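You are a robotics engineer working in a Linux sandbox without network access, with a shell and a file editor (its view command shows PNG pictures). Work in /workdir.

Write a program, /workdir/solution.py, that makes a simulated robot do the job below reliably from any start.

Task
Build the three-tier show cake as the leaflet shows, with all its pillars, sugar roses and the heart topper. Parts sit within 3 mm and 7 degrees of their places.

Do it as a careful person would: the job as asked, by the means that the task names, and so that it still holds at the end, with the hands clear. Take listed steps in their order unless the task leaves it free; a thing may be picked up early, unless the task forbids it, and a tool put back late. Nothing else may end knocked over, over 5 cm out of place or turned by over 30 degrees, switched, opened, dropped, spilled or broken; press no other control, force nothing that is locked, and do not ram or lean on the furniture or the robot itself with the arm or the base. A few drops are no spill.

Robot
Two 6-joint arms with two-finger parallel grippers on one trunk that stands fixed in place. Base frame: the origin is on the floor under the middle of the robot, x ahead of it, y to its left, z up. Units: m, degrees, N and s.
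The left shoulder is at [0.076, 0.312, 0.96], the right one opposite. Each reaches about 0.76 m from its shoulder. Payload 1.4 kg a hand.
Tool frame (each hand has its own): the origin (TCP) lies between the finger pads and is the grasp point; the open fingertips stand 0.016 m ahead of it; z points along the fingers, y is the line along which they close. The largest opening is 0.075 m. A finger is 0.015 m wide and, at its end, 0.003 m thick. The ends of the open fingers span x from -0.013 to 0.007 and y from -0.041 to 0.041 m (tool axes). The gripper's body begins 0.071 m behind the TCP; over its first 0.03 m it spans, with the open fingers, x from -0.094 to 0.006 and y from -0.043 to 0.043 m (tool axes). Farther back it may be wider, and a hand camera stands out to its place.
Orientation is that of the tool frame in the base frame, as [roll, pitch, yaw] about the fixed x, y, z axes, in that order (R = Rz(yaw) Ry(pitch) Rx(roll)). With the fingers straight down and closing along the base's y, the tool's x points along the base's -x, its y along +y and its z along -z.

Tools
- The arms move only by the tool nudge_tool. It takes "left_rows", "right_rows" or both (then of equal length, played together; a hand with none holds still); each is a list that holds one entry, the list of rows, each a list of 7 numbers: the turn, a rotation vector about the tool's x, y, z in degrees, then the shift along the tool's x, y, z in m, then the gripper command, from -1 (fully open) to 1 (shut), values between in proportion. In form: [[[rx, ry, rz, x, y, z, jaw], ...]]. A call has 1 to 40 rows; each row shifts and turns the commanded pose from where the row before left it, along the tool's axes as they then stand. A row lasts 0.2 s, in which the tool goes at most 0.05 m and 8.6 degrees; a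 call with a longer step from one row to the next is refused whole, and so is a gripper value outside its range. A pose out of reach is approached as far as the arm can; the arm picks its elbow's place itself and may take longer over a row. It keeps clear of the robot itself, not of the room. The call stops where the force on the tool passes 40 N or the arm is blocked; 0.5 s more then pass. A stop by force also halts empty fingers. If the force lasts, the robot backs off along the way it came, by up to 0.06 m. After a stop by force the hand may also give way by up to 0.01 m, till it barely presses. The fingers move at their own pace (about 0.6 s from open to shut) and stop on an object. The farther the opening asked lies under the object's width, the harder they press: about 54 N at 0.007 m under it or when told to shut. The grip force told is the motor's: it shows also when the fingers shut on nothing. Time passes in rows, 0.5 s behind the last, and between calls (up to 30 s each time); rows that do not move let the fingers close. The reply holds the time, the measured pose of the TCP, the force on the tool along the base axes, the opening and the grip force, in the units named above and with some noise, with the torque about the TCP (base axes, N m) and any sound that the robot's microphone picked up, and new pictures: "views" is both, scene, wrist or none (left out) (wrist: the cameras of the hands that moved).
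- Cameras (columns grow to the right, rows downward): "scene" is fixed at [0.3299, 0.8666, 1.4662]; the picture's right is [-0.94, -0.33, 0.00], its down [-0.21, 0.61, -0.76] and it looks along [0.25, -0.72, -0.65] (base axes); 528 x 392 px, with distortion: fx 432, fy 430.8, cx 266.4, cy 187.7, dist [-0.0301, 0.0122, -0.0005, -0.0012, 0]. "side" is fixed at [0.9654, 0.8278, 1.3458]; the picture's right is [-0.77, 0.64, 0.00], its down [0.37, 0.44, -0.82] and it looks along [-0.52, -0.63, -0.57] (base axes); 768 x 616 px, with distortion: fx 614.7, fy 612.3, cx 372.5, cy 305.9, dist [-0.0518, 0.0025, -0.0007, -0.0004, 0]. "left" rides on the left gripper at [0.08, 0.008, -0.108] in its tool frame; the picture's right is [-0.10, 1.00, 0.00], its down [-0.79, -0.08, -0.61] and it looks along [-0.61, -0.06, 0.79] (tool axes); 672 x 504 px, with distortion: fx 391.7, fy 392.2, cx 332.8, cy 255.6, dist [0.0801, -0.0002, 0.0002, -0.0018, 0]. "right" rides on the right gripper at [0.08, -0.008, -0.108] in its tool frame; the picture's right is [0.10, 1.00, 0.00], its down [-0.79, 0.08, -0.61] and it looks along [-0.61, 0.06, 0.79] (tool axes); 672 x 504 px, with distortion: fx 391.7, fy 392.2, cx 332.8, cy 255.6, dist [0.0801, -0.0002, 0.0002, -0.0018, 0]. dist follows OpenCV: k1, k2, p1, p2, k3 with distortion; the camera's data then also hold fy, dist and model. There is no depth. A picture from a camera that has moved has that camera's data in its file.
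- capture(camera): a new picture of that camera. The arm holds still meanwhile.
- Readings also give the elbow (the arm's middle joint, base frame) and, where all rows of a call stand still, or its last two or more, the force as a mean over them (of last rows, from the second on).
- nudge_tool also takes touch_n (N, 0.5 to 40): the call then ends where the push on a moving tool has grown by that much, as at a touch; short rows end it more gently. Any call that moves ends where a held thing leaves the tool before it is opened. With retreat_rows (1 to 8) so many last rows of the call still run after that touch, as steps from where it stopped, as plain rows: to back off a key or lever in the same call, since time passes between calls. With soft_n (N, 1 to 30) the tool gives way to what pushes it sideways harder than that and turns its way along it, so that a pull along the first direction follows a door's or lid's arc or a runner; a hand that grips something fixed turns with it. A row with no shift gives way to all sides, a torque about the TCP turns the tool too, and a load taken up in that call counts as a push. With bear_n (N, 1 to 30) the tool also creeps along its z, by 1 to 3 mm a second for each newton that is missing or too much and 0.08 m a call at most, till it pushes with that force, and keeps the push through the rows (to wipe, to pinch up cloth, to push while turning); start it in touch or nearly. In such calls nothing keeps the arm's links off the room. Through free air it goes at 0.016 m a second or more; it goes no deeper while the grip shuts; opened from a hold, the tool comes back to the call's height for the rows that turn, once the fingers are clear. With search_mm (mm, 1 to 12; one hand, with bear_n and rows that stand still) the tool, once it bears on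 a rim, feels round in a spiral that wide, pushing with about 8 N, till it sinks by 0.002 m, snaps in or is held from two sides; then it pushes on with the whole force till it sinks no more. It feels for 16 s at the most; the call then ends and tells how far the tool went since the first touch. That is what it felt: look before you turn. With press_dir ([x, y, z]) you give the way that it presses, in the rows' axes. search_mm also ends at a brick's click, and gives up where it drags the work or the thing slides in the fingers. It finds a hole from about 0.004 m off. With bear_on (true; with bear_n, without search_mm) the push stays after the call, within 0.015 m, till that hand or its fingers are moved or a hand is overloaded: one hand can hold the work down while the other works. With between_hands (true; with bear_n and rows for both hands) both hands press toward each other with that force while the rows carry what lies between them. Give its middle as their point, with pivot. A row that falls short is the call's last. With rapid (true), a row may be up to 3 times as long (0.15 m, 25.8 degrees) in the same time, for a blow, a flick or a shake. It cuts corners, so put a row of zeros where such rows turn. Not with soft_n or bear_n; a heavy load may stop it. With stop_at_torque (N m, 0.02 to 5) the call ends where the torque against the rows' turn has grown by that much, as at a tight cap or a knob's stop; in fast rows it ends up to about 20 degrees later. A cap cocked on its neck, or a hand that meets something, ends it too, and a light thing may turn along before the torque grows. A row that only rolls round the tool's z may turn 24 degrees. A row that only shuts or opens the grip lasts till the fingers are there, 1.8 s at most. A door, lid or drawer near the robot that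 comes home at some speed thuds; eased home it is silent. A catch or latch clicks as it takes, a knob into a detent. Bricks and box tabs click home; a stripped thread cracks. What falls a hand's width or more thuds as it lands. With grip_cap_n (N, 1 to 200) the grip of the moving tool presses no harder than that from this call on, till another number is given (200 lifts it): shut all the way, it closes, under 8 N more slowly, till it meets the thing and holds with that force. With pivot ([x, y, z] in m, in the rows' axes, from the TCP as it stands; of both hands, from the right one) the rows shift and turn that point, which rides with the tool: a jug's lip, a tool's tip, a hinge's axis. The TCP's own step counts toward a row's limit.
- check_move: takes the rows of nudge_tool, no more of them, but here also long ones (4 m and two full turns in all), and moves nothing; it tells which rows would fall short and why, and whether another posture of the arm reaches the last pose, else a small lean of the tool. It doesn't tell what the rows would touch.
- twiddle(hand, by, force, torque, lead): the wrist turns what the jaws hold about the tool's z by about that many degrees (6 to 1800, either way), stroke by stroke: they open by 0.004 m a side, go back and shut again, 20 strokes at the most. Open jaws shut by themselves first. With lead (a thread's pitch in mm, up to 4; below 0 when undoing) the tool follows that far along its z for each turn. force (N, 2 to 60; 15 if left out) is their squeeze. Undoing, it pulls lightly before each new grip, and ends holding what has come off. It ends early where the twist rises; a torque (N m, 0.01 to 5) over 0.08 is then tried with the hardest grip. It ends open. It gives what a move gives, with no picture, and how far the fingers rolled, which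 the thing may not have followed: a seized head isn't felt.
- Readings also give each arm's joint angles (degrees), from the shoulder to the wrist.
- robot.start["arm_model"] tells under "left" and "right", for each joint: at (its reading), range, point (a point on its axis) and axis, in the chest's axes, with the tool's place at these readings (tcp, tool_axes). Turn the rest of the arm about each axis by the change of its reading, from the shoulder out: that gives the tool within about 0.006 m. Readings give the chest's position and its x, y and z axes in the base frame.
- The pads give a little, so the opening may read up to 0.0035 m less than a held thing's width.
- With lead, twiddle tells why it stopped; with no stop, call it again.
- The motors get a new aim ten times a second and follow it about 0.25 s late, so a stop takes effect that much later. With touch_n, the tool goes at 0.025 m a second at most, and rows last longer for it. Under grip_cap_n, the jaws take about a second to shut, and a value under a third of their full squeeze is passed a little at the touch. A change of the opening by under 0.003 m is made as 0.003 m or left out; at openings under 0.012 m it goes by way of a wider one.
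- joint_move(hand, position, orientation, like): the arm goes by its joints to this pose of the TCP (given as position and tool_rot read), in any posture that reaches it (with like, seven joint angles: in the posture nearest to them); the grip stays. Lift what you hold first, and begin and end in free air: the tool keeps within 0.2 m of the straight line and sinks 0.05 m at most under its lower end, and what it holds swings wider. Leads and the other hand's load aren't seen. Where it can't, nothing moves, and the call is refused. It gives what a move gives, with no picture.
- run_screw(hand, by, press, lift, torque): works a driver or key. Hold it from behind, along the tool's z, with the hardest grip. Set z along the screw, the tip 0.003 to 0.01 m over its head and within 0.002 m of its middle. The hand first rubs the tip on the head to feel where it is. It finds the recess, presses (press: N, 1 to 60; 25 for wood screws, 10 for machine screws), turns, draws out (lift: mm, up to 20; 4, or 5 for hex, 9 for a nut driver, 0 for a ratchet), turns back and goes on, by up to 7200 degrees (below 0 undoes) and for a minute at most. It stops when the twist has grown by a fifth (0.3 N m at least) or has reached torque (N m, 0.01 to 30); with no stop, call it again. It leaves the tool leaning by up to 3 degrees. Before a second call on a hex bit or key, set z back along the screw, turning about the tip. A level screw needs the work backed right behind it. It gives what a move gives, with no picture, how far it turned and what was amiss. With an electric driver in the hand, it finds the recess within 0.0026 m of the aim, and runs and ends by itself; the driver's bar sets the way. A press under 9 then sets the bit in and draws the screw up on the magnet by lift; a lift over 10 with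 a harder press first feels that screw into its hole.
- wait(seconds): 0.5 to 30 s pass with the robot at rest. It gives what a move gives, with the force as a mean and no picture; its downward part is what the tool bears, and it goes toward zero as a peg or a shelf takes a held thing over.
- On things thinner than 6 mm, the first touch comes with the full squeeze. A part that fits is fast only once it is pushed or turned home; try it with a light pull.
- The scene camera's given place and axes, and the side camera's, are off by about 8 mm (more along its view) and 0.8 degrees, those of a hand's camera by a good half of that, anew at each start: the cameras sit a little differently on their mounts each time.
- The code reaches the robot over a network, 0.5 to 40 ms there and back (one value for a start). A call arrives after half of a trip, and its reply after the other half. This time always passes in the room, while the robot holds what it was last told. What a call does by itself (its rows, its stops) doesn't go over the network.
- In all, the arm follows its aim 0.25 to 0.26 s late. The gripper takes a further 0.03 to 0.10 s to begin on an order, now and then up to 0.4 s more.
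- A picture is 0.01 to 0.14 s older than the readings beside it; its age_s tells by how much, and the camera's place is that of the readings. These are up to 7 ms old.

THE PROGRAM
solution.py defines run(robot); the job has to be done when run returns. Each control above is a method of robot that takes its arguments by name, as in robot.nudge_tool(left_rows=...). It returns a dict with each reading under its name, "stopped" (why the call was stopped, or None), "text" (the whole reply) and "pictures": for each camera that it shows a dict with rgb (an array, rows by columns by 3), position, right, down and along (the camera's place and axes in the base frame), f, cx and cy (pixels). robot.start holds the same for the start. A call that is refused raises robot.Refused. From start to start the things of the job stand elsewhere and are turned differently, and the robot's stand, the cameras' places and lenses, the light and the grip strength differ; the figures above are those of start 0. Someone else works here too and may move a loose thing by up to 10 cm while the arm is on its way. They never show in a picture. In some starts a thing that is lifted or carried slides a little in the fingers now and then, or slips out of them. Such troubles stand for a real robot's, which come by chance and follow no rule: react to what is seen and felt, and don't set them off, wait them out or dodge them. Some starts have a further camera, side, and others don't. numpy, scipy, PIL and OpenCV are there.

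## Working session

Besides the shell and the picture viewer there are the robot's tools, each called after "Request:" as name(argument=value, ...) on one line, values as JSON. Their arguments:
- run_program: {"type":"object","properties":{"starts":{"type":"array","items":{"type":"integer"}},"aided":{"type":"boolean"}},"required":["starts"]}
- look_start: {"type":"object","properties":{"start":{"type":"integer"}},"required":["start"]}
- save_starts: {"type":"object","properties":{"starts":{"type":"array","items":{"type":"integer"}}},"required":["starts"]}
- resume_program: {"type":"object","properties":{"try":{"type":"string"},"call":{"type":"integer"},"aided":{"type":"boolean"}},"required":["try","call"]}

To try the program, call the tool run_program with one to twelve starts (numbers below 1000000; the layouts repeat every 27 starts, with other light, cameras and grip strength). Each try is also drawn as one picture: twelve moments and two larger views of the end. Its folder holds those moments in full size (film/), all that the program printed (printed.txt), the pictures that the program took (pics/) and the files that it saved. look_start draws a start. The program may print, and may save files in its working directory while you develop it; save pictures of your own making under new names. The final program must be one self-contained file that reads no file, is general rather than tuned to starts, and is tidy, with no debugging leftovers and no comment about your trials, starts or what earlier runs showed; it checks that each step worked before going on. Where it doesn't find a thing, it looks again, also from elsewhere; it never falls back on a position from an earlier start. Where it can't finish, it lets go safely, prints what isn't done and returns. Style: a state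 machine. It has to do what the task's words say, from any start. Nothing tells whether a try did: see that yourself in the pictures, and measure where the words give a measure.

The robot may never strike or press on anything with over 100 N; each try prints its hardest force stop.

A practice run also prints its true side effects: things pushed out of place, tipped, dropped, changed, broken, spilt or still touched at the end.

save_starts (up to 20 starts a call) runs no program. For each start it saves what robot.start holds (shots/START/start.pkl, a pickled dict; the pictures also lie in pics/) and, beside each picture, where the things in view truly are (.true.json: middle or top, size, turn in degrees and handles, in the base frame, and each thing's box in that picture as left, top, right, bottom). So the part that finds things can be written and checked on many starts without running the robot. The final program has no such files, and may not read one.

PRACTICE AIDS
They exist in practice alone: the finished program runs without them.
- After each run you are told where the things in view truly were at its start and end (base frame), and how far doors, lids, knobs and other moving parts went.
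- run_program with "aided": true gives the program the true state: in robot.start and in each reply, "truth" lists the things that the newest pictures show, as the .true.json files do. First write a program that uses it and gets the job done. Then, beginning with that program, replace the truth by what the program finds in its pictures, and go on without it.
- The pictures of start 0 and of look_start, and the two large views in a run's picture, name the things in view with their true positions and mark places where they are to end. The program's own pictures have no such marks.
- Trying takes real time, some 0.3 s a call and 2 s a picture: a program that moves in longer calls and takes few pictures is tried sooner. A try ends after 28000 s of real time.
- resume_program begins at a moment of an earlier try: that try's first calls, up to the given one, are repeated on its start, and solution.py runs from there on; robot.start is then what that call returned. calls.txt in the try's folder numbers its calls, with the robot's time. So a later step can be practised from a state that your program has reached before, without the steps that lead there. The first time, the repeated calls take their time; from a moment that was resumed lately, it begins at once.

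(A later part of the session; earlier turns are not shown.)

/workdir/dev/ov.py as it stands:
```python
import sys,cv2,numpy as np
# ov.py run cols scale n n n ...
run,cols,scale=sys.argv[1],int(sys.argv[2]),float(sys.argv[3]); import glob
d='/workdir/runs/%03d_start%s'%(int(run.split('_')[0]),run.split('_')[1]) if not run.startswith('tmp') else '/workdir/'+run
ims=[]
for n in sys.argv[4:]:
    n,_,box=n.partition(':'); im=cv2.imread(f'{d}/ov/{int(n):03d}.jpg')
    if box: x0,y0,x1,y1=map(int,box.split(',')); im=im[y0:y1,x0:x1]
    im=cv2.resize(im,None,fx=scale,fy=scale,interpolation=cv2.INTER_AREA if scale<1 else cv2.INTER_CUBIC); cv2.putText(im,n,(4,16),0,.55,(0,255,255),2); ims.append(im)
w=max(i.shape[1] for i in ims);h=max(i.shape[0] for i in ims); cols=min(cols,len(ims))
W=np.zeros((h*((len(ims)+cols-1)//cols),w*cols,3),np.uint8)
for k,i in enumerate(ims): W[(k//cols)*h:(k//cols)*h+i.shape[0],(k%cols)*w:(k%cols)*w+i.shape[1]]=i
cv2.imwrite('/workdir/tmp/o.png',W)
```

Request:
run_program(starts=[25,8,9,12,17,22,23,24,26,3,4,5], aided=true)

```text
start 25: the program ran to its end; ended at 768 s after 553 calls; force stops 0; side effects: none; picture: runs/017_start25/film.png
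truly, at the start (base frame, m): large dummy tier middle [0.549, 0.043, 0.783], turned -92.0 degrees; medium dummy tier middle [0.548, 0.423, 0.803], turned -100.0 degrees; small dummy tier middle [0.492, -0.336, 0.798], turned -79.0 degrees; long pillar middle [0.472, 0.273, 0.794], turned 90.0 degrees; short pillar middle [0.472, 0.217, 0.786], turned 90.0 degrees; long pillar middle [0.53, 0.273, 0.794], turned 90.0 degrees; short pillar middle [0.53, 0.217, 0.786], turned 90.0 degrees; long pillar middle [0.588, 0.273, 0.794], turned 90.0 degrees; short pillar middle [0.588, 0.217, 0.786], turned 90.0 degrees; pink sugar rose middle [0.492, -0.203, 0.774], turned -117.0 degrees; pink sugar rose middle [0.547, -0.144, 0.774], turned 143.0 degrees; pink sugar rose middle [0.608, -0.197, 0.774], turned -17.0 degrees; red sugar rose middle [0.489, -0.147, 0.778], turned 93.0 degrees; yellow sugar rose middle [0.55, -0.2, 0.774], turned -67.0 degrees; heart topper middle [0.605, -0.141, 0.793], turned -87.0 degrees; wooden riser middle [0.492, -0.336, 0.758], turned 76.0 degrees
truly, at the end (base frame, m): large dummy tier middle [0.549, 0.043, 0.783], turned -92.0 degrees; medium dummy tier middle [0.55, 0.042, 0.916], turned -92.0 degrees; small dummy tier middle [0.55, 0.042, 1.023], turned -92.0 degrees; long pillar middle [0.595, 0.041, 0.845], turned 88.0 degrees; short pillar middle [0.584, 0.042, 0.965], turned 88.0 degrees; long pillar middle [0.527, 0.084, 0.845], turned 88.0 degrees; short pillar middle [0.534, 0.072, 0.965], turned 89.0 degrees; long pillar middle [0.525, 0.004, 0.845], turned 88.0 degrees; short pillar middle [0.532, 0.013, 0.965], turned 88.0 degrees; pink sugar rose middle [0.591, 0.109, 0.825], turned -122.0 degrees; pink sugar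 rose middle [0.587, -0.026, 0.825], turned 136.0 degrees; pink sugar rose middle [0.471, 0.046, 0.825], turned -23.0 degrees; red sugar rose middle [0.55, 0.044, 0.829], turned 88.0 degrees; yellow sugar rose middle [0.55, 0.043, 0.953], turned -67.0 degrees; heart topper middle [0.55, 0.043, 1.074], turned -92.0 degrees; wooden riser middle [0.492, -0.336, 0.758], turned 76.0 degrees
the cake is built
placed 14/14, 553 calls, 182 pictures, 1299 s

start 8: the program ran to its end; ended at 754 s after 557 calls; force stops 0; side effects: none; picture: runs/017_start8/film.png
truly, at the start (base frame, m): large dummy tier middle [0.606, 0.017, 0.783], turned -87.0 degrees; medium dummy tier middle [0.631, 0.398, 0.803], turned -93.0 degrees; small dummy tier middle [0.53, -0.316, 0.798], turned -94.0 degrees; long pillar middle [0.446, 0.251, 0.794], turned 92.0 degrees; short pillar middle [0.448, 0.195, 0.786], turned 92.0 degrees; long pillar middle [0.504, 0.253, 0.794], turned 92.0 degrees; short pillar middle [0.506, 0.197, 0.786], turned 92.0 degrees; long pillar middle [0.562, 0.255, 0.794], turned 92.0 degrees; short pillar middle [0.564, 0.199, 0.786], turned 92.0 degrees; pink sugar rose middle [0.472, -0.213, 0.774], turned -120.0 degrees; pink sugar rose middle [0.53, -0.157, 0.774], turned 140.0 degrees; pink sugar rose middle [0.588, -0.213, 0.774], turned -20.0 degrees; red sugar rose middle [0.472, -0.157, 0.778], turned 90.0 degrees; yellow sugar rose middle [0.53, -0.213, 0.774], turned -70.0 degrees; heart topper middle [0.588, -0.157, 0.793], turned -90.0 degrees; wooden riser middle [0.53, -0.316, 0.758], turned 61.0 degrees
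truly, at the end (base frame, m): large dummy tier middle [0.606, 0.017, 0.783], turned -87.0 degrees; medium dummy tier middle [0.607, 0.017, 0.916], turned -88.0 degrees; small dummy tier middle [0.607, 0.018, 1.023], turned -88.0 degrees; long pillar middle [0.653, 0.019, 0.845], turned 92.0 degrees; short pillar middle [0.641, 0.019, 0.965], turned 127.0 degrees; long pillar middle [0.582, 0.056, 0.845], turned 93.0 degrees; short pillar middle [0.589, 0.047, 0.965], turned 91.0 degrees; long pillar middle [0.585, -0.024, 0.845], turned 93.0 degrees; short pillar middle [0.591, -0.012, 0.965], turned 91.0 degrees; pink sugar rose middle [0.649, -0.048, 0.825], turned -117.0 degrees; pink sugar rose middle [0.643, 0.087, 0.825], turned 143.0 degrees; pink sugar rose middle [0.528, 0.014, 0.825], turned -17.0 degrees; red sugar rose middle [0.607, 0.018, 0.829], turned 93.0 degrees; yellow sugar rose middle [0.607, 0.018, 0.953], turned -58.0 degrees; heart topper middle [0.606, 0.019, 1.074], turned -87.0 degrees; wooden riser middle [0.529, -0.317, 0.758], turned 60.0 degrees
the cake is built
placed 14/14, 557 calls, 183 pictures, 1298 s

start 9: the program ran to its end; ended at 765 s after 524 calls; force stops 0; side effects: none; picture: runs/017_start9/film.png
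truly, at the start (base frame, m): large dummy tier middle [0.591, 0.043, 0.783], turned -92.0 degrees; medium dummy tier middle [0.448, 0.429, 0.803], turned -81.0 degrees; small dummy tier middle [0.676, -0.356, 0.798], turned -96.0 degrees; long pillar middle [0.472, 0.273, 0.794], turned 90.0 degrees; short pillar middle [0.472, 0.217, 0.786], turned 90.0 degrees; long pillar middle [0.53, 0.273, 0.794], turned 90.0 degrees; short pillar middle [0.53, 0.217, 0.786], turned 90.0 degrees; long pillar middle [0.588, 0.273, 0.794], turned 90.0 degrees; short pillar middle [0.588, 0.217, 0.786], turned 90.0 degrees; pink sugar rose middle [0.465, -0.196, 0.774], turned -120.0 degrees; pink sugar rose middle [0.522, -0.14, 0.774], turned 140.0 degrees; pink sugar rose middle [0.581, -0.196, 0.774], turned -20.0 degrees; red sugar rose middle [0.464, -0.14, 0.778], turned 90.0 degrees; yellow sugar rose middle [0.523, -0.196, 0.774], turned -70.0 degrees; heart topper middle [0.58, -0.14, 0.793], turned -90.0 degrees; wooden riser middle [0.448, 0.429, 0.758], turned 74.0 degrees
truly, at the end (base frame, m): large dummy tier middle [0.591, 0.043, 0.783], turned -92.0 degrees; medium dummy tier middle [0.591, 0.043, 0.916], turned -92.0 degrees; small dummy tier middle [0.59, 0.042, 1.023], turned -92.0 degrees; long pillar middle [0.637, 0.041, 0.845], turned 87.0 degrees; short pillar middle [0.625, 0.041, 0.965], turned 88.0 degrees; long pillar middle [0.57, 0.083, 0.845], turned 88.0 degrees; short pillar middle [0.574, 0.073, 0.965], turned 89.0 degrees; long pillar middle [0.567, 0.003, 0.845], turned 88.0 degrees; short pillar middle [0.573, 0.013, 0.965], turned 90.0 degrees; pink sugar rose middle [0.628, -0.027, 0.825], turned -122.0 degrees; pink sugar rose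 middle [0.634, 0.108, 0.825], turned 138.0 degrees; pink sugar rose middle [0.514, 0.046, 0.825], turned -23.0 degrees; red sugar rose middle [0.592, 0.043, 0.829], turned 87.0 degrees; yellow sugar rose middle [0.592, 0.043, 0.953], turned -73.0 degrees; heart topper middle [0.59, 0.041, 1.074], turned -90.0 degrees; wooden riser middle [0.447, 0.429, 0.758], turned 74.0 degrees
the cake is built
placed 14/14, 524 calls, 171 pictures, 1303 s

start 12: the program ran to its end; ended at 1480 s after 1133 calls; force stops 0; side effects: none; picture: runs/017_start12/film.png
truly, at the start (base frame, m): large dummy tier middle [0.559, 0.043, 0.783], turned -88.0 degrees; medium dummy tier middle [0.526, 0.44, 0.803], turned -100.0 degrees; small dummy tier middle [0.448, -0.297, 0.798], turned -87.0 degrees; long pillar middle [0.472, 0.273, 0.794], turned 90.0 degrees; short pillar middle [0.472, 0.217, 0.786], turned 90.0 degrees; long pillar middle [0.53, 0.273, 0.794], turned 90.0 degrees; short pillar middle [0.53, 0.217, 0.786], turned 90.0 degrees; long pillar middle [0.588, 0.273, 0.794], turned 90.0 degrees; short pillar middle [0.588, 0.217, 0.786], turned 90.0 degrees; pink sugar rose middle [0.471, -0.193, 0.774], turned -117.0 degrees; pink sugar rose middle [0.526, -0.134, 0.774], turned 143.0 degrees; pink sugar rose middle [0.587, -0.187, 0.774], turned -17.0 degrees; red sugar rose middle [0.468, -0.137, 0.778], turned 93.0 degrees; yellow sugar rose middle [0.529, -0.19, 0.774], turned -67.0 degrees; heart topper middle [0.584, -0.131, 0.793], turned -87.0 degrees; wooden riser middle [0.448, -0.297, 0.758], turned 68.0 degrees
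truly, at the end (base frame, m): large dummy tier middle [0.559, 0.043, 0.783], turned -88.0 degrees; medium dummy tier middle [0.559, 0.043, 0.916], turned -88.0 degrees; small dummy tier middle [0.45, -0.302, 0.798], turned -88.0 degrees; long pillar middle [0.605, 0.045, 0.845], turned 92.0 degrees; short pillar middle [0.593, 0.043, 0.965], turned 83.0 degrees; long pillar middle [0.535, 0.082, 0.845], turned 92.0 degrees; short pillar middle [0.541, 0.071, 0.965], turned 102.0 degrees; long pillar middle [0.538, 0.002, 0.845], turned 92.0 degrees; short pillar middle [0.543, 0.012, 0.965], turned 94.0 degrees; pink sugar rose middle [0.601, -0.022, 0.825], turned -119.0 degrees; pink sugar rose middle [0.597, 0.113, 0.825], turned 142.0 degrees; pink sugar rose middle [0.481, 0.041, 0.825], turned -17.0 degrees; red sugar rose middle [0.56, 0.044, 0.829], turned 90.0 degrees; yellow sugar rose middle [0.559, 0.044, 0.953], turned -48.0 degrees; heart topper middle [0.584, -0.131, 0.793], turned -87.0 degrees; wooden riser middle [0.449, -0.298, 0.758], turned 68.0 degrees
the small tier does not go in
the small tier does not go in
the step makes no headway
the small tier does not go in
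the small tier does not go in
the step makes no headway
the small tier does not go in
not done: small tier, heart
placed 12/14, 1133 calls, 413 pictures, 2522 s

start 17: the program ran to its end; ended at 736 s after 534 calls; force stops 0; side effects: none; picture: runs/017_start17/film.png
truly, at the start (base frame, m): large dummy tier middle [0.582, 0.02, 0.783], turned -87.0 degrees; medium dummy tier middle [0.557, 0.427, 0.803], turned -97.0 degrees; small dummy tier middle [0.491, -0.364, 0.798], turned -83.0 degrees; long pillar middle [0.472, 0.256, 0.794], turned 93.0 degrees; short pillar middle [0.475, 0.2, 0.786], turned 93.0 degrees; long pillar middle [0.529, 0.259, 0.794], turned 93.0 degrees; short pillar middle [0.533, 0.203, 0.786], turned 93.0 degrees; long pillar middle [0.587, 0.262, 0.794], turned 93.0 degrees; short pillar middle [0.59, 0.206, 0.786], turned 93.0 degrees; pink sugar rose middle [0.472, -0.213, 0.774], turned -120.0 degrees; pink sugar rose middle [0.53, -0.157, 0.774], turned 140.0 degrees; pink sugar rose middle [0.588, -0.213, 0.774], turned -20.0 degrees; red sugar rose middle [0.472, -0.157, 0.778], turned 90.0 degrees; yellow sugar rose middle [0.53, -0.213, 0.774], turned -70.0 degrees; heart topper middle [0.588, -0.157, 0.793], turned -90.0 degrees; wooden riser middle [0.491, -0.364, 0.758], turned 72.0 degrees
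truly, at the end (base frame, m): large dummy tier middle [0.582, 0.02, 0.783], turned -87.0 degrees; medium dummy tier middle [0.582, 0.019, 0.916], turned -86.0 degrees; small dummy tier middle [0.582, 0.019, 1.023], turned -86.0 degrees; long pillar middle [0.628, 0.022, 0.845], turned 92.0 degrees; short pillar middle [0.616, 0.021, 0.965], turned 91.0 degrees; long pillar middle [0.557, 0.058, 0.845], turned 93.0 degrees; short pillar middle [0.563, 0.047, 0.965], turned 94.0 degrees; long pillar middle [0.562, -0.022, 0.845], turned 93.0 degrees; short pillar middle [0.567, -0.012, 0.965], turned 94.0 degrees; pink sugar rose middle [0.617, 0.09, 0.825], turned -97.0 degrees; pink sugar rose middle [0.624, -0.046, 0.825], turned 144.0 degrees; pink sugar rose middle [0.505, 0.016, 0.825], turned -17.0 degrees; red sugar rose middle [0.583, 0.02, 0.829], turned 93.0 degrees; yellow sugar rose middle [0.583, 0.019, 0.953], turned -67.0 degrees; heart topper middle [0.582, 0.02, 1.074], turned -86.0 degrees; wooden riser middle [0.491, -0.364, 0.758], turned 72.0 degrees
the cake is built
placed 14/14, 534 calls, 180 pictures, 1291 s

start 22: the program ran to its end; ended at 759 s after 550 calls; force stops 0; side effects: none; picture: runs/017_start22/film.png
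truly, at the start (base frame, m): large dummy tier middle [0.54, 0.021, 0.783], turned -95.0 degrees; medium dummy tier middle [0.525, 0.426, 0.803], turned -46.0 degrees; small dummy tier middle [0.602, -0.337, 0.798], turned -57.0 degrees; long pillar middle [0.457, 0.27, 0.794], turned 90.0 degrees; short pillar middle [0.457, 0.214, 0.786], turned 90.0 degrees; long pillar middle [0.515, 0.27, 0.794], turned 90.0 degrees; short pillar middle [0.515, 0.214, 0.786], turned 90.0 degrees; long pillar middle [0.573, 0.27, 0.794], turned 90.0 degrees; short pillar middle [0.573, 0.214, 0.786], turned 90.0 degrees; pink sugar rose middle [0.472, -0.213, 0.774], turned -120.0 degrees; pink sugar rose middle [0.53, -0.157, 0.774], turned 140.0 degrees; pink sugar rose middle [0.588, -0.213, 0.774], turned -20.0 degrees; red sugar rose middle [0.472, -0.157, 0.778], turned 90.0 degrees; yellow sugar rose middle [0.53, -0.213, 0.774], turned -70.0 degrees; heart topper middle [0.588, -0.157, 0.793], turned -90.0 degrees; wooden riser middle [0.525, 0.426, 0.758], turned 109.0 degrees
truly, at the end (base frame, m): large dummy tier middle [0.54, 0.021, 0.783], turned -95.0 degrees; medium dummy tier middle [0.541, 0.021, 0.916], turned -95.0 degrees; small dummy tier middle [0.541, 0.02, 1.023], turned -95.0 degrees; long pillar middle [0.586, 0.017, 0.845], turned 87.0 degrees; short pillar middle [0.575, 0.017, 0.965], turned 84.0 degrees; long pillar middle [0.521, 0.063, 0.845], turned 85.0 degrees; short pillar middle [0.526, 0.051, 0.965], turned 85.0 degrees; long pillar middle [0.514, -0.017, 0.845], turned 85.0 degrees; short pillar middle [0.521, -0.008, 0.965], turned 87.0 degrees; pink sugar rose middle [0.585, 0.086, 0.825], turned -128.0 degrees; pink sugar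 rose middle [0.574, -0.049, 0.825], turned 134.0 degrees; pink sugar rose middle [0.463, 0.028, 0.825], turned -25.0 degrees; red sugar rose middle [0.54, 0.022, 0.829], turned 85.0 degrees; yellow sugar rose middle [0.541, 0.022, 0.953], turned -75.0 degrees; heart topper middle [0.54, 0.021, 1.074], turned -95.0 degrees; wooden riser middle [0.526, 0.426, 0.758], turned 109.0 degrees
the cake is built
placed 14/14, 550 calls, 184 pictures, 1287 s

start 23: the program ran to its end; ended at 716 s after 525 calls; force stops 0; side effects: none; picture: runs/017_start23/film.png
truly, at the start (base frame, m): large dummy tier middle [0.556, 0.026, 0.783], turned -96.0 degrees; medium dummy tier middle [0.627, 0.415, 0.803], turned -82.0 degrees; small dummy tier middle [0.553, -0.357, 0.798], turned -33.0 degrees; long pillar middle [0.472, 0.273, 0.794], turned 90.0 degrees; short pillar middle [0.472, 0.217, 0.786], turned 90.0 degrees; long pillar middle [0.53, 0.273, 0.794], turned 90.0 degrees; short pillar middle [0.53, 0.217, 0.786], turned 90.0 degrees; long pillar middle [0.588, 0.273, 0.794], turned 90.0 degrees; short pillar middle [0.588, 0.217, 0.786], turned 90.0 degrees; pink sugar rose middle [0.472, -0.213, 0.774], turned -120.0 degrees; pink sugar rose middle [0.53, -0.157, 0.774], turned 140.0 degrees; pink sugar rose middle [0.588, -0.213, 0.774], turned -20.0 degrees; red sugar rose middle [0.472, -0.157, 0.778], turned 90.0 degrees; yellow sugar rose middle [0.53, -0.213, 0.774], turned -70.0 degrees; heart topper middle [0.588, -0.157, 0.793], turned -90.0 degrees; wooden riser middle [0.553, -0.357, 0.758], turned 122.0 degrees
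truly, at the end (base frame, m): large dummy tier middle [0.556, 0.026, 0.783], turned -96.0 degrees; medium dummy tier middle [0.556, 0.027, 0.916], turned -95.0 degrees; small dummy tier middle [0.556, 0.027, 1.023], turned 25.0 degrees; long pillar middle [0.602, 0.022, 0.845], turned 85.0 degrees; short pillar middle [0.59, 0.024, 0.965], turned 86.0 degrees; long pillar middle [0.537, 0.068, 0.845], turned 84.0 degrees; short pillar middle [0.542, 0.057, 0.965], turned 85.0 degrees; long pillar middle [0.53, -0.011, 0.845], turned 85.0 degrees; short pillar middle [0.537, -0.001, 0.965], turned 85.0 degrees; pink sugar rose middle [0.602, 0.09, 0.825], turned -127.0 degrees; pink sugar rose middle [0.589, -0.044, 0.825], turned 134.0 degrees; pink sugar rose middle [0.478, 0.034, 0.825], turned -25.0 degrees; red sugar rose middle [0.557, 0.027, 0.829], turned 84.0 degrees; yellow sugar rose middle [0.556, 0.027, 0.953], turned -75.0 degrees; heart topper middle [0.556, 0.028, 1.074], turned -95.0 degrees; wooden riser middle [0.553, -0.357, 0.758], turned 123.0 degrees
the cake is built
placed 14/14, 525 calls, 176 pictures, 1232 s

start 24: the program ran to its end; ended at 767 s after 557 calls; force stops 0; side effects: none; picture: runs/017_start24/film.png
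truly, at the start (base frame, m): large dummy tier middle [0.61, 0.028, 0.783], turned -81.0 degrees; medium dummy tier middle [0.661, 0.412, 0.803], turned -89.0 degrees; small dummy tier middle [0.476, -0.322, 0.798], turned -79.0 degrees; long pillar middle [0.472, 0.273, 0.794], turned 90.0 degrees; short pillar middle [0.472, 0.217, 0.786], turned 90.0 degrees; long pillar middle [0.53, 0.273, 0.794], turned 90.0 degrees; short pillar middle [0.53, 0.217, 0.786], turned 90.0 degrees; long pillar middle [0.588, 0.273, 0.794], turned 90.0 degrees; short pillar middle [0.588, 0.217, 0.786], turned 90.0 degrees; pink sugar rose middle [0.472, -0.213, 0.774], turned -120.0 degrees; pink sugar rose middle [0.53, -0.157, 0.774], turned 140.0 degrees; pink sugar rose middle [0.588, -0.213, 0.774], turned -20.0 degrees; red sugar rose middle [0.472, -0.157, 0.778], turned 90.0 degrees; yellow sugar rose middle [0.53, -0.213, 0.774], turned -70.0 degrees; heart topper middle [0.588, -0.157, 0.793], turned -90.0 degrees; wooden riser middle [0.476, -0.322, 0.758], turned 76.0 degrees
truly, at the end (base frame, m): large dummy tier middle [0.61, 0.028, 0.783], turned -81.0 degrees; medium dummy tier middle [0.611, 0.028, 0.916], turned -81.0 degrees; small dummy tier middle [0.61, 0.028, 1.023], turned -81.0 degrees; long pillar middle [0.656, 0.035, 0.845], turned 98.0 degrees; short pillar middle [0.644, 0.033, 0.965], turned 98.0 degrees; long pillar middle [0.581, 0.064, 0.845], turned 99.0 degrees; short pillar middle [0.589, 0.054, 0.965], turned 98.0 degrees; long pillar middle [0.594, -0.015, 0.845], turned 104.0 degrees; short pillar middle [0.598, -0.004, 0.965], turned 106.0 degrees; pink sugar rose middle [0.659, -0.032, 0.825], turned 149.0 degrees; pink sugar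 rose middle [0.534, 0.017, 0.825], turned -11.0 degrees; red sugar rose middle [0.611, 0.028, 0.829], turned 99.0 degrees; yellow sugar rose middle [0.611, 0.029, 0.953], turned -46.0 degrees; heart topper middle [0.61, 0.029, 1.074], turned -81.0 degrees; wooden riser middle [0.476, -0.322, 0.758], turned 76.0 degrees; pillar rack middle [0.53, 0.245, 0.758], turned -90.0 degrees
the cake is built
placed 14/14, 557 calls, 190 pictures, 1337 s

start 26: the program ran to its end; ended at 774 s after 545 calls; force stops 0; side effects: none; picture: runs/017_start26/film.png
truly, at the start (base frame, m): large dummy tier middle [0.609, 0.039, 0.783], turned -95.0 degrees; medium dummy tier middle [0.483, 0.451, 0.803], turned -28.0 degrees; small dummy tier middle [0.629, -0.367, 0.798], turned -33.0 degrees; long pillar middle [0.472, 0.273, 0.794], turned 90.0 degrees; short pillar middle [0.472, 0.217, 0.786], turned 90.0 degrees; long pillar middle [0.53, 0.273, 0.794], turned 90.0 degrees; short pillar middle [0.53, 0.217, 0.786], turned 90.0 degrees; long pillar middle [0.588, 0.273, 0.794], turned 90.0 degrees; short pillar middle [0.588, 0.217, 0.786], turned 90.0 degrees; pink sugar rose middle [0.479, -0.207, 0.774], turned -121.0 degrees; pink sugar rose middle [0.539, -0.153, 0.774], turned 139.0 degrees; pink sugar rose middle [0.595, -0.21, 0.774], turned -21.0 degrees; red sugar rose middle [0.481, -0.151, 0.778], turned 89.0 degrees; yellow sugar rose middle [0.537, -0.209, 0.774], turned -71.0 degrees; heart topper middle [0.597, -0.154, 0.793], turned -91.0 degrees; wooden riser middle [0.483, 0.451, 0.758], turned 127.0 degrees
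truly, at the end (base frame, m): large dummy tier middle [0.609, 0.039, 0.783], turned -95.0 degrees; medium dummy tier middle [0.609, 0.038, 0.916], turned 25.0 degrees; small dummy tier middle [0.609, 0.039, 1.023], turned 25.0 degrees; long pillar middle [0.655, 0.035, 0.845], turned 86.0 degrees; short pillar middle [0.642, 0.036, 0.965], turned 99.0 degrees; long pillar middle [0.589, 0.08, 0.845], turned 85.0 degrees; short pillar middle [0.594, 0.069, 0.965], turned 85.0 degrees; long pillar middle [0.583, 0.001, 0.845], turned 85.0 degrees; short pillar middle [0.589, 0.01, 0.965], turned 110.0 degrees; pink sugar rose middle [0.643, -0.032, 0.825], turned -125.0 degrees; pink sugar rose middle [0.655, 0.103, 0.825], turned 135.0 degrees; yellow sugar rose middle [0.609, 0.038, 0.953], turned -75.0 degrees; heart topper middle [0.608, 0.04, 1.074], turned -94.0 degrees; wooden riser middle [0.483, 0.451, 0.758], turned 127.0 degrees; wooden riser middle [0.63, -0.367, 0.758], turned 122.0 degrees; pillar rack middle [0.53, 0.245, 0.758], turned -90.0 degrees
the cake is built
placed 14/14, 545 calls, 178 pictures, 1280 s

start 3: the program ran to its end; ended at 761 s after 553 calls; force stops 0; side effects: none; picture: runs/017_start3/film.png
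truly, at the start (base frame, m): large dummy tier middle [0.608, 0.028, 0.783], turned -98.0 degrees; medium dummy tier middle [0.524, 0.407, 0.803], turned -88.0 degrees; small dummy tier middle [0.552, -0.379, 0.798], turned -71.0 degrees; long pillar middle [0.46, 0.271, 0.794], turned 88.0 degrees; short pillar middle [0.458, 0.215, 0.786], turned 88.0 degrees; long pillar middle [0.518, 0.269, 0.794], turned 88.0 degrees; short pillar middle [0.516, 0.213, 0.786], turned 88.0 degrees; long pillar middle [0.576, 0.267, 0.794], turned 88.0 degrees; short pillar middle [0.574, 0.211, 0.786], turned 88.0 degrees; pink sugar rose middle [0.472, -0.213, 0.774], turned -120.0 degrees; pink sugar rose middle [0.53, -0.157, 0.774], turned 140.0 degrees; pink sugar rose middle [0.588, -0.213, 0.774], turned -20.0 degrees; red sugar rose middle [0.472, -0.157, 0.778], turned 90.0 degrees; yellow sugar rose middle [0.53, -0.213, 0.774], turned -70.0 degrees; heart topper middle [0.588, -0.157, 0.793], turned -90.0 degrees; wooden riser middle [0.524, 0.407, 0.758], turned 67.0 degrees
truly, at the end (base frame, m): large dummy tier middle [0.608, 0.028, 0.783], turned -98.0 degrees; medium dummy tier middle [0.608, 0.028, 0.916], turned -98.0 degrees; small dummy tier middle [0.608, 0.027, 1.023], turned -98.0 degrees; long pillar middle [0.654, 0.022, 0.845], turned 85.0 degrees; short pillar middle [0.641, 0.023, 0.965], turned 106.0 degrees; long pillar middle [0.59, 0.071, 0.845], turned 82.0 degrees; short pillar middle [0.595, 0.06, 0.965], turned 82.0 degrees; long pillar middle [0.579, -0.008, 0.845], turned 82.0 degrees; short pillar middle [0.587, 0.001, 0.965], turned 107.0 degrees; pink sugar rose middle [0.637, -0.043, 0.825], turned -126.0 degrees; pink sugar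 rose middle [0.656, 0.091, 0.825], turned 142.0 degrees; pink sugar rose middle [0.531, 0.039, 0.825], turned -27.0 degrees; red sugar rose middle [0.608, 0.029, 0.829], turned 81.0 degrees; yellow sugar rose middle [0.607, 0.029, 0.953], turned -78.0 degrees; heart topper middle [0.607, 0.028, 1.074], turned -99.0 degrees; wooden riser middle [0.524, 0.407, 0.758], turned 67.0 degrees
the cake is built
placed 14/14, 553 calls, 184 pictures, 1275 s

start 4: the program ran to its end; ended at 726 s after 507 calls; force stops 0; side effects: none; picture: runs/017_start4/film.png
truly, at the start (base frame, m): large dummy tier middle [0.604, 0.016, 0.783], turned -91.0 degrees; medium dummy tier middle [0.505, 0.447, 0.803], turned -104.0 degrees; small dummy tier middle [0.639, -0.353, 0.798], turned -56.0 degrees; long pillar middle [0.479, 0.257, 0.794], turned 90.0 degrees; short pillar middle [0.479, 0.201, 0.786], turned 90.0 degrees; long pillar middle [0.537, 0.257, 0.794], turned 90.0 degrees; short pillar middle [0.537, 0.201, 0.786], turned 90.0 degrees; long pillar middle [0.595, 0.257, 0.794], turned 90.0 degrees; short pillar middle [0.595, 0.201, 0.786], turned 90.0 degrees; pink sugar rose middle [0.472, -0.213, 0.774], turned -120.0 degrees; pink sugar rose middle [0.53, -0.157, 0.774], turned 140.0 degrees; pink sugar rose middle [0.588, -0.213, 0.774], turned -20.0 degrees; red sugar rose middle [0.472, -0.157, 0.778], turned 90.0 degrees; yellow sugar rose middle [0.53, -0.213, 0.774], turned -70.0 degrees; heart topper middle [0.588, -0.157, 0.793], turned -90.0 degrees; wooden riser middle [0.505, 0.447, 0.758], turned 51.0 degrees
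truly, at the end (base frame, m): large dummy tier middle [0.604, 0.016, 0.783], turned -91.0 degrees; medium dummy tier middle [0.603, 0.015, 0.916], turned -91.0 degrees; small dummy tier middle [0.604, 0.015, 1.023], turned -91.0 degrees; long pillar middle [0.65, 0.015, 0.845], turned 88.0 degrees; short pillar middle [0.637, 0.015, 0.965], turned 90.0 degrees; long pillar middle [0.581, 0.056, 0.845], turned 89.0 degrees; short pillar middle [0.587, 0.044, 0.965], turned 91.0 degrees; long pillar middle [0.58, -0.024, 0.845], turned 89.0 degrees; short pillar middle [0.586, -0.014, 0.965], turned 114.0 degrees; pink sugar rose middle [0.642, -0.053, 0.825], turned -121.0 degrees; pink sugar rose middle [0.644, 0.083, 0.825], turned 140.0 degrees; pink sugar rose middle [0.526, 0.017, 0.825], turned -21.0 degrees; red sugar rose middle [0.604, 0.016, 0.829], turned 89.0 degrees; yellow sugar rose middle [0.604, 0.016, 0.953], turned -72.0 degrees; heart topper middle [0.603, 0.016, 1.074], turned -90.0 degrees; wooden riser middle [0.505, 0.447, 0.758], turned 50.0 degrees
the cake is built
placed 14/14, 507 calls, 170 pictures, 1184 s

start 5: the program ran to its end; ended at 755 s after 541 calls; force stops 0; side effects: none; picture: runs/017_start5/film.png
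truly, at the start (base frame, m): large dummy tier middle [0.582, 0.028, 0.783], turned -93.0 degrees; medium dummy tier middle [0.614, 0.46, 0.803], turned -84.0 degrees; small dummy tier middle [0.465, -0.34, 0.798], turned -38.0 degrees; long pillar middle [0.472, 0.273, 0.794], turned 90.0 degrees; short pillar middle [0.472, 0.217, 0.786], turned 90.0 degrees; long pillar middle [0.53, 0.273, 0.794], turned 90.0 degrees; short pillar middle [0.53, 0.217, 0.786], turned 90.0 degrees; long pillar middle [0.588, 0.273, 0.794], turned 90.0 degrees; short pillar middle [0.588, 0.217, 0.786], turned 90.0 degrees; pink sugar rose middle [0.472, -0.213, 0.774], turned -120.0 degrees; pink sugar rose middle [0.53, -0.157, 0.774], turned 140.0 degrees; pink sugar rose middle [0.588, -0.213, 0.774], turned -20.0 degrees; red sugar rose middle [0.472, -0.157, 0.778], turned 90.0 degrees; yellow sugar rose middle [0.53, -0.213, 0.774], turned -70.0 degrees; heart topper middle [0.588, -0.157, 0.793], turned -90.0 degrees; wooden riser middle [0.465, -0.34, 0.758], turned 117.0 degrees
truly, at the end (base frame, m): large dummy tier middle [0.582, 0.028, 0.783], turned -93.0 degrees; medium dummy tier middle [0.581, 0.028, 0.916], turned -92.0 degrees; small dummy tier middle [0.582, 0.027, 1.023], turned 28.0 degrees; long pillar middle [0.627, 0.026, 0.845], turned 88.0 degrees; short pillar middle [0.616, 0.026, 0.965], turned 86.0 degrees; long pillar middle [0.56, 0.069, 0.845], turned 87.0 degrees; short pillar middle [0.566, 0.057, 0.965], turned 86.0 degrees; long pillar middle [0.557, -0.011, 0.845], turned 88.0 degrees; short pillar middle [0.563, -0.002, 0.965], turned 89.0 degrees; pink sugar rose middle [0.618, -0.04, 0.825], turned -123.0 degrees; pink sugar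 rose middle [0.623, 0.093, 0.825], turned 138.0 degrees; pink sugar rose middle [0.504, 0.032, 0.825], turned -22.0 degrees; red sugar rose middle [0.582, 0.029, 0.829], turned 88.0 degrees; yellow sugar rose middle [0.581, 0.028, 0.953], turned -62.0 degrees; heart topper middle [0.583, 0.027, 1.074], turned -92.0 degrees; wooden riser middle [0.465, -0.34, 0.758], turned 117.0 degrees
the cake is built
placed 14/14, 541 calls, 179 pictures, 1293 s
```

```bash
cd /workdir; cat tmp/mock_all.txt | cut -c1-150; grep -n "small tier" runs/017_start12/log.txt | grep -n "== reach" ; awk '/== reach.*small tier/{c++} c==1' runs/017_start12/log.txt | grep -v "^      c" | head -60 | cut -c1-230
```

```text
0 [0.609 0.034] 267 calls 92s: [14] the cake is built
1 [0.604 0.026] 264 calls 213s: [14] the cake is built
2 [0.568 0.03 ] 267 calls 147s: [14] the cake is built
3 [0.608 0.028] 265 calls 232s: [14] the cake is built
4 [0.604 0.016] 267 calls 199s: [14] the cake is built
5 [0.582 0.028] 272 calls 254s: [14] the cake is built
6 [0.596 0.032] 265 calls 171s: [14] the cake is built
7 [0.596 0.026] 263 calls 95s: [14] the cake is built
8 [0.606 0.017] 265 calls 86s: [14] the cake is built
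9 [0.591 0.043] 274 calls 88s: [14] the cake is built
10 [0.542 0.033] 267 calls 93s: [14] the cake is built
11 [0.601 0.036] 264 calls 82s: [14] the cake is built
12 [0.559 0.043] 256 calls 93s: [14] the cake is built
13 [0.56  0.015] 270 calls 103s: [14] the cake is built
14 [0.627 0.018] 275 calls 82s: [14] the cake is built
15 [0.587 0.028] 270 calls 87s: [14] the cake is built
16 [0.617 0.034] 272 calls 85s: [14] the cake is built
17 [0.582 0.02 ] 266 calls 100s: [14] the cake is built
18 [0.612 0.041] 271 calls 89s: [14] the cake is built
19 [0.593 0.033] 267 calls 93s: [14] the cake is built
20 [0.53  0.033] 268 calls 99s: [14] the cake is built
21 [0.584 0.023] 269 calls 98s: [14] the cake is built
10:813:== reach [1083s c431] small tier right tilt 80 cost 3.2 seat small tier
97:1239:== reach [1604s c661] small tier right tilt 80 cost 3.3 seat small tier
99:1248:== reach [1631s c665] small tier right tilt 80 cost 7.2 seat small tier
172:1579:== reach [1929s c849] small tier right tilt 80 cost 7.5 seat small tier
229:1846:== reach [2227s c991] small tier left tilt 86 cost 10.0 seat small tier
== reach [1083s c431] small tier right tilt 80 cost 3.2 seat small tier
   pic151 R small tier: ok 0.87 moved 3.2mm 0.4deg at [453.0, -289.0, 776.0] yaw 5.4  0.1s
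== grasp [1095s c433] 
    settle 1 calls miss [0.3, 0.2, -0.0] 0.4deg
    settle 1 calls miss [-0.5, -0.3, 0.3] 0.2deg
   pic152 R small tier: ok 0.89 moved 2.6mm 0.7deg at [453.6, -289.8, 776.0] yaw 5.3  0.1s
    settle 3 calls miss [0.1, 0.3, -0.8] 0.4deg
   pic153 R small tier: ok 0.86 moved 1.2mm 0.3deg at [453.2, -289.6, 776.0] yaw 5.3  0.1s
    settle 1 calls miss [-0.3, -0.3, -0.1] 0.3deg
   pic154 R small tier: ok 0.87 moved 0.8mm 0.0deg at [453.1, -289.8, 776.0] yaw 5.3  0.2s
    settle 0 calls miss [0.1, -0.6, 0.7] 0.4deg
    truth [0.449, -0.299, 0.8] -87.0 tilt 5 [0.761, 0.84]
== lift [1106s c443] 
    settle 1 calls miss [0.6, 0.6, -0.3] 0.3deg
   pic155 R small tier: ok 0.89 moved 2.0mm 4.3deg at [452.2, -290.0, 815.3] yaw 5.8 inhand [-9.6, 26.3, 44.8] lean 6.3  0.2s
    truth [0.448, -0.299, 0.838] -87.0 tilt 6 [0.797, 0.88]
== carry [1111s c446] 
== align [1119s c447] 
   pic156 L large tier: ok 0.85 moved 0.5mm 0.1deg at [559.4, 53.9, 740.0] yaw 3.3  0.9s
   pic156 L small tier: ok 0.87 moved 2.5mm 0.9deg at [558.9, 56.1, 1041.5] yaw 123.0 inhand [-10.0, 25.9, 45.0] lean 0.7  0.1s
   pic157 R large tier: ok 0.93 moved 1.6mm 0.2deg at [559.1, 53.4, 740.0] yaw 3.3  0.9s
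   pic157 R small tier: ok 0.97 moved 0.8mm 0.7deg at [558.4, 55.3, 1040.8] yaw 122.6 inhand [-9.5, 25.6, 44.8] lean 1.1  0.2s
    settle 1 calls miss [-0.8, -0.8, -1.0] 0.8deg
   pic158 L large tier: ok 0.86 moved 0.3mm 0.1deg at [559.3, 53.5, 740.0] yaw 3.4  0.6s
   pic158 L small tier: ok 0.87 moved 1.4mm 1.0deg at [558.9, 54.7, 1023.2] yaw 123.4 inhand [-10.1, 25.8, 44.7] lean 0.1  0.1s
   pic159 R large tier: ok 0.92 moved 1.5mm 0.1deg at [559.0, 53.4, 740.0] yaw 3.3  0.8s
   pic159 R small tier: ok 0.98 moved 0.9mm 0.9deg at [558.5, 53.8, 1022.9] yaw 122.9 inhand [-9.5, 25.6, 44.8] lean 0.9  0.1s
    truth [0.558, 0.044, 1.045] 31.0 tilt 1 [1.011, 1.08]
== insert [1132s c452] 
    settle 1 calls miss [-0.8, -0.5, -1.7] 0.2deg
    truth [0.558, 0.042, 1.03] 31.0 tilt 2 [0.994, 1.066]
== aim_again [1151s c458] 
   pic160 L large tier: ok 0.85 moved 0.2mm 0.2deg at [559.0, 53.6, 740.0] yaw 3.5  0.3s
   pic160 L small tier: ok 0.86 moved 0.9mm 0.8deg at [559.0, 53.6, 1007.1] yaw 123.9 inhand [-10.2, 25.6, 44.6] lean 1.6  0.1s
   pic161 R large tier: ok 0.96 moved 2.4mm 0.4deg at [558.9, 53.6, 740.0] yaw 3.2  0.4s
   pic161 R small tier: ok 0.96 moved 1.5mm 1.0deg at [559.2, 52.6, 1006.9] yaw 123.1 inhand [-9.4, 25.7, 44.8] lean 2.2  0.1s
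== align [1165s c461] 
   pic162 L large tier: ok 0.83 moved 0.3mm 0.2deg at [559.0, 53.4, 740.0] yaw 3.0  0.3s
   pic162 L small tier: ok 0.87 moved 1.8mm 0.6deg at [557.5, 51.2, 1011.1] yaw 122.8 inhand [-9.3, 26.1, 44.6] lean 1.1  0.2s
   pic163 R large tier: ok 0.91 moved 0.8mm 0.4deg at [558.7, 53.4, 740.0] yaw 2.9  0.7s
   pic163 R small tier: ok 0.95 moved 0.3mm 0.5deg at [556.6, 50.3, 1009.9] yaw 122.6 inhand [-9.3, 25.8, 44.6] lean 1.2  0.2s
    settle 1 calls miss [-0.5, -0.1, -2.6] 0.3deg
   pic164 L large tier: ok 0.85 moved 0.5mm 0.3deg at [559.1, 53.5, 740.0] yaw 3.1  0.3s
   pic164 L small tier: ok 0.93 moved 1.3mm 0.4deg at [558.0, 52.9, 1025.1] yaw 122.9 inhand [-9.7, 25.9, 44.4] lean 0.2  0.1s
   pic165 R large tier: ok 0.91 moved 1.2mm 0.1deg at [558.6, 53.4, 740.0] yaw 3.1  0.3s
   pic165 R small tier: ok 0.98 moved 0.7mm 0.5deg at [557.7, 52.4, 1024.1] yaw 122.5 inhand [-9.3, 25.8, 44.6] lean 0.2  0.1s
    truth [0.557, 0.042, 1.047] 31.0 tilt 0 [1.013, 1.081]
== insert [1180s c466] 
    settle 3 calls miss [0.6, -0.3, 1.4] 0.2deg
    truth [0.557, 0.043, 1.03] 31.0 tilt 2 [0.993, 1.066]
== aim_again [1207s c474] 
   pic166 L large tier: ok 0.88 moved 0.5mm 0.2deg at [558.9, 53.8, 740.0] yaw 3.2  0.4s
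   pic166 L small tier: ok 0.89 moved 1.4mm 1.2deg at [558.5, 54.3, 1007.5] yaw 124.2 inhand [-10.2, 25.5, 44.8] lean 2.1  0.1s
   pic167 R large tier: ok 0.96 moved 1.7mm 0.2deg at [558.9, 53.8, 740.0] yaw 3.1  0.4s
   pic167 R small tier: ok 0.97 moved 1.2mm 0.9deg at [558.7, 53.5, 1006.9] yaw 123.4 inhand [-9.4, 25.7, 44.8] lean 2.4  0.1s
== align [1220s c477] 
   pic168 L large tier: ok 0.85 moved 0.2mm 0.2deg at [559.0, 53.7, 740.0] yaw 3.3  0.3s
   pic168 L small tier: ok 0.86 moved 2.5mm 0.8deg at [556.6, 53.0, 1015.4] yaw 123.6 inhand [-10.0, 26.1, 44.5] lean 0.9  0.1s
   pic169 R large tier: ok 0.93 moved 0.6mm 0.2deg at [558.7, 53.6, 740.0] yaw 3.2  0.5s
   pic169 R small tier: ok 0.97 moved 0.9mm 0.7deg at [556.1, 52.2, 1014.6] yaw 123.2 inhand [-9.4, 25.8, 44.7] lean 0.5  0.2s
```

```bash
cd /workdir && awk '/== reach.*small tier/{c++} c==1' runs/017_start12/log.txt | grep -A12 "== insert" | grep -v pic | head -40 | cut -c1-200; python3 dev/ov.py 17_12 2 1.0 160 161 166 167
```

```text
== insert [1132s c452] 
      c453 R rows 3 at [558.9, 9.7, 1047.4] lead [0.8, -1.1, 7.7] gap 56.2 bias [0.1, 0.1, 0.1]
    settle 1 calls miss [-0.8, -0.5, -1.7] 0.2deg
      c454 R rows 6 at [558.4, 8.8, 1035.6] lead [0.5, -1.3, 4.5] gap 56.2 bias [0.2, 0.3, 0.1]
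      c455 R rows 3 at [558.4, 9.3, 1035.3] lead [0.3, -0.8, 2.0] gap 56.2 bias [0.2, 0.3, 0.1]
      c456 R rows 3 at [558.4, 9.1, 1035.4] lead [0.3, -0.6, -1.3] gap 56.2 bias [0.2, 0.3, 0.1]
      c457 R rows 4 at [558.6, 9.2, 1035.2] lead [-0.3, -0.5, -8.6] gap 56.2 bias [0.2, 0.3, 0.1]
      c458 R rows 4 at [558.6, 9.2, 1034.8] lead [-0.9, -0.4, -14.9] gap 56.2 bias [0.2, 0.3, 0.1]
    truth [0.558, 0.042, 1.03] 31.0 tilt 2 [0.994, 1.066]
== aim_again [1151s c458] 
--
== insert [1180s c466] 
      c467 R rows 4 at [559.2, 10.5, 1052.0] lead [-0.1, 1.1, 9.6] gap 56.2 bias [0.2, 0.2, 0.2]
      c468 R rows 3 at [557.1, 9.1, 1040.2] lead [0.2, 0.3, 15.6] gap 56.2 bias [0.1, 0.2, 0.5]
      c469 R rows 3 at [557.4, 9.6, 1044.4] lead [0.2, 0.2, 20.0] gap 56.2 bias [0.1, 0.0, 0.0]
    settle 3 calls miss [0.6, -0.3, 1.4] 0.2deg
      c470 R rows 7 at [558.6, 9.6, 1035.9] lead [-0.5, 0.0, 8.8] gap 56.2 bias [0.1, -0.0, -0.0]
      c471 R rows 3 at [559.3, 9.1, 1035.3] lead [-1.4, 0.1, 6.3] gap 56.2 bias [0.1, -0.0, -0.0]
      c472 R rows 4 at [558.4, 9.1, 1035.0] lead [-1.6, 0.5, -0.0] gap 56.2 bias [0.1, -0.0, -0.0]
      c473 R rows 4 at [558.2, 9.1, 1034.5] lead [-1.8, 0.7, -6.5] gap 56.2 bias [0.1, -0.0, -0.0]
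      c474 R rows 4 at [558.0, 9.2, 1034.6] lead [-1.3, 0.6, -11.3] gap 56.2 bias [0.1, -0.0, -0.0]
    truth [0.557, 0.043, 1.03] 31.0 tilt 2 [0.993, 1.066]
== aim_again [1207s c474] 
--
== insert [1238s c486] 
      c487 R rows 3 at [560.3, 11.4, 1049.1] lead [-0.5, 2.6, 11.4] gap 56.2 bias [-0.0, -0.0, 0.7]
      c488 R rows 3 at [557.4, 12.2, 1046.8] lead [-0.4, 1.6, 8.5] gap 56.2 bias [0.1, 0.2, 0.2]
    settle 2 calls miss [0.9, -0.8, -1.1] 0.5deg
      c489 R rows 6 at [558.1, 11.3, 1036.7] lead [0.0, 0.6, 6.2] gap 56.2 bias [0.1, 0.0, 0.6]
      c490 R rows 4 at [559.7, 8.3, 1035.9] lead [-0.9, 0.3, 3.5] gap 56.2 bias [0.1, 0.0, 0.6]
      c491 R rows 4 at [558.4, 9.5, 1035.5] lead [-1.4, 0.6, -0.3] gap 56.2 bias [0.1, 0.0, 0.6]
      c492 R rows 3 at [558.5, 9.3, 1035.5] lead [-1.6, 0.6, -2.0] gap 56.2 bias [0.1, 0.0, 0.6]
      c493 R rows 3 at [558.8, 9.0, 1035.6] lead [-1.3, 1.0, -2.2] gap 56.2 bias [0.1, 0.0, 0.6]
      c494 R rows 4 at [558.1, 9.9, 1035.4] lead [-1.0, 0.3, -9.3] gap 56.2 bias [0.1, 0.0, 0.6]
      c495 R rows 4 at [558.6, 9.2, 1034.5] lead [-1.4, 0.0, -15.7] gap 56.2 bias [0.1, 0.0, 0.6]
    truth [0.557, 0.043, 1.03] 31.0 tilt 2 [0.993, 1.066]
== aim_again [1263s c495] 
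--
== insert [1284s c503] 
      c504 R rows 4 at [558.2, 7.5, 1048.3] lead [1.0, -0.9, 6.6] gap 56.2 bias [0.1, -0.0, 0.5]
```

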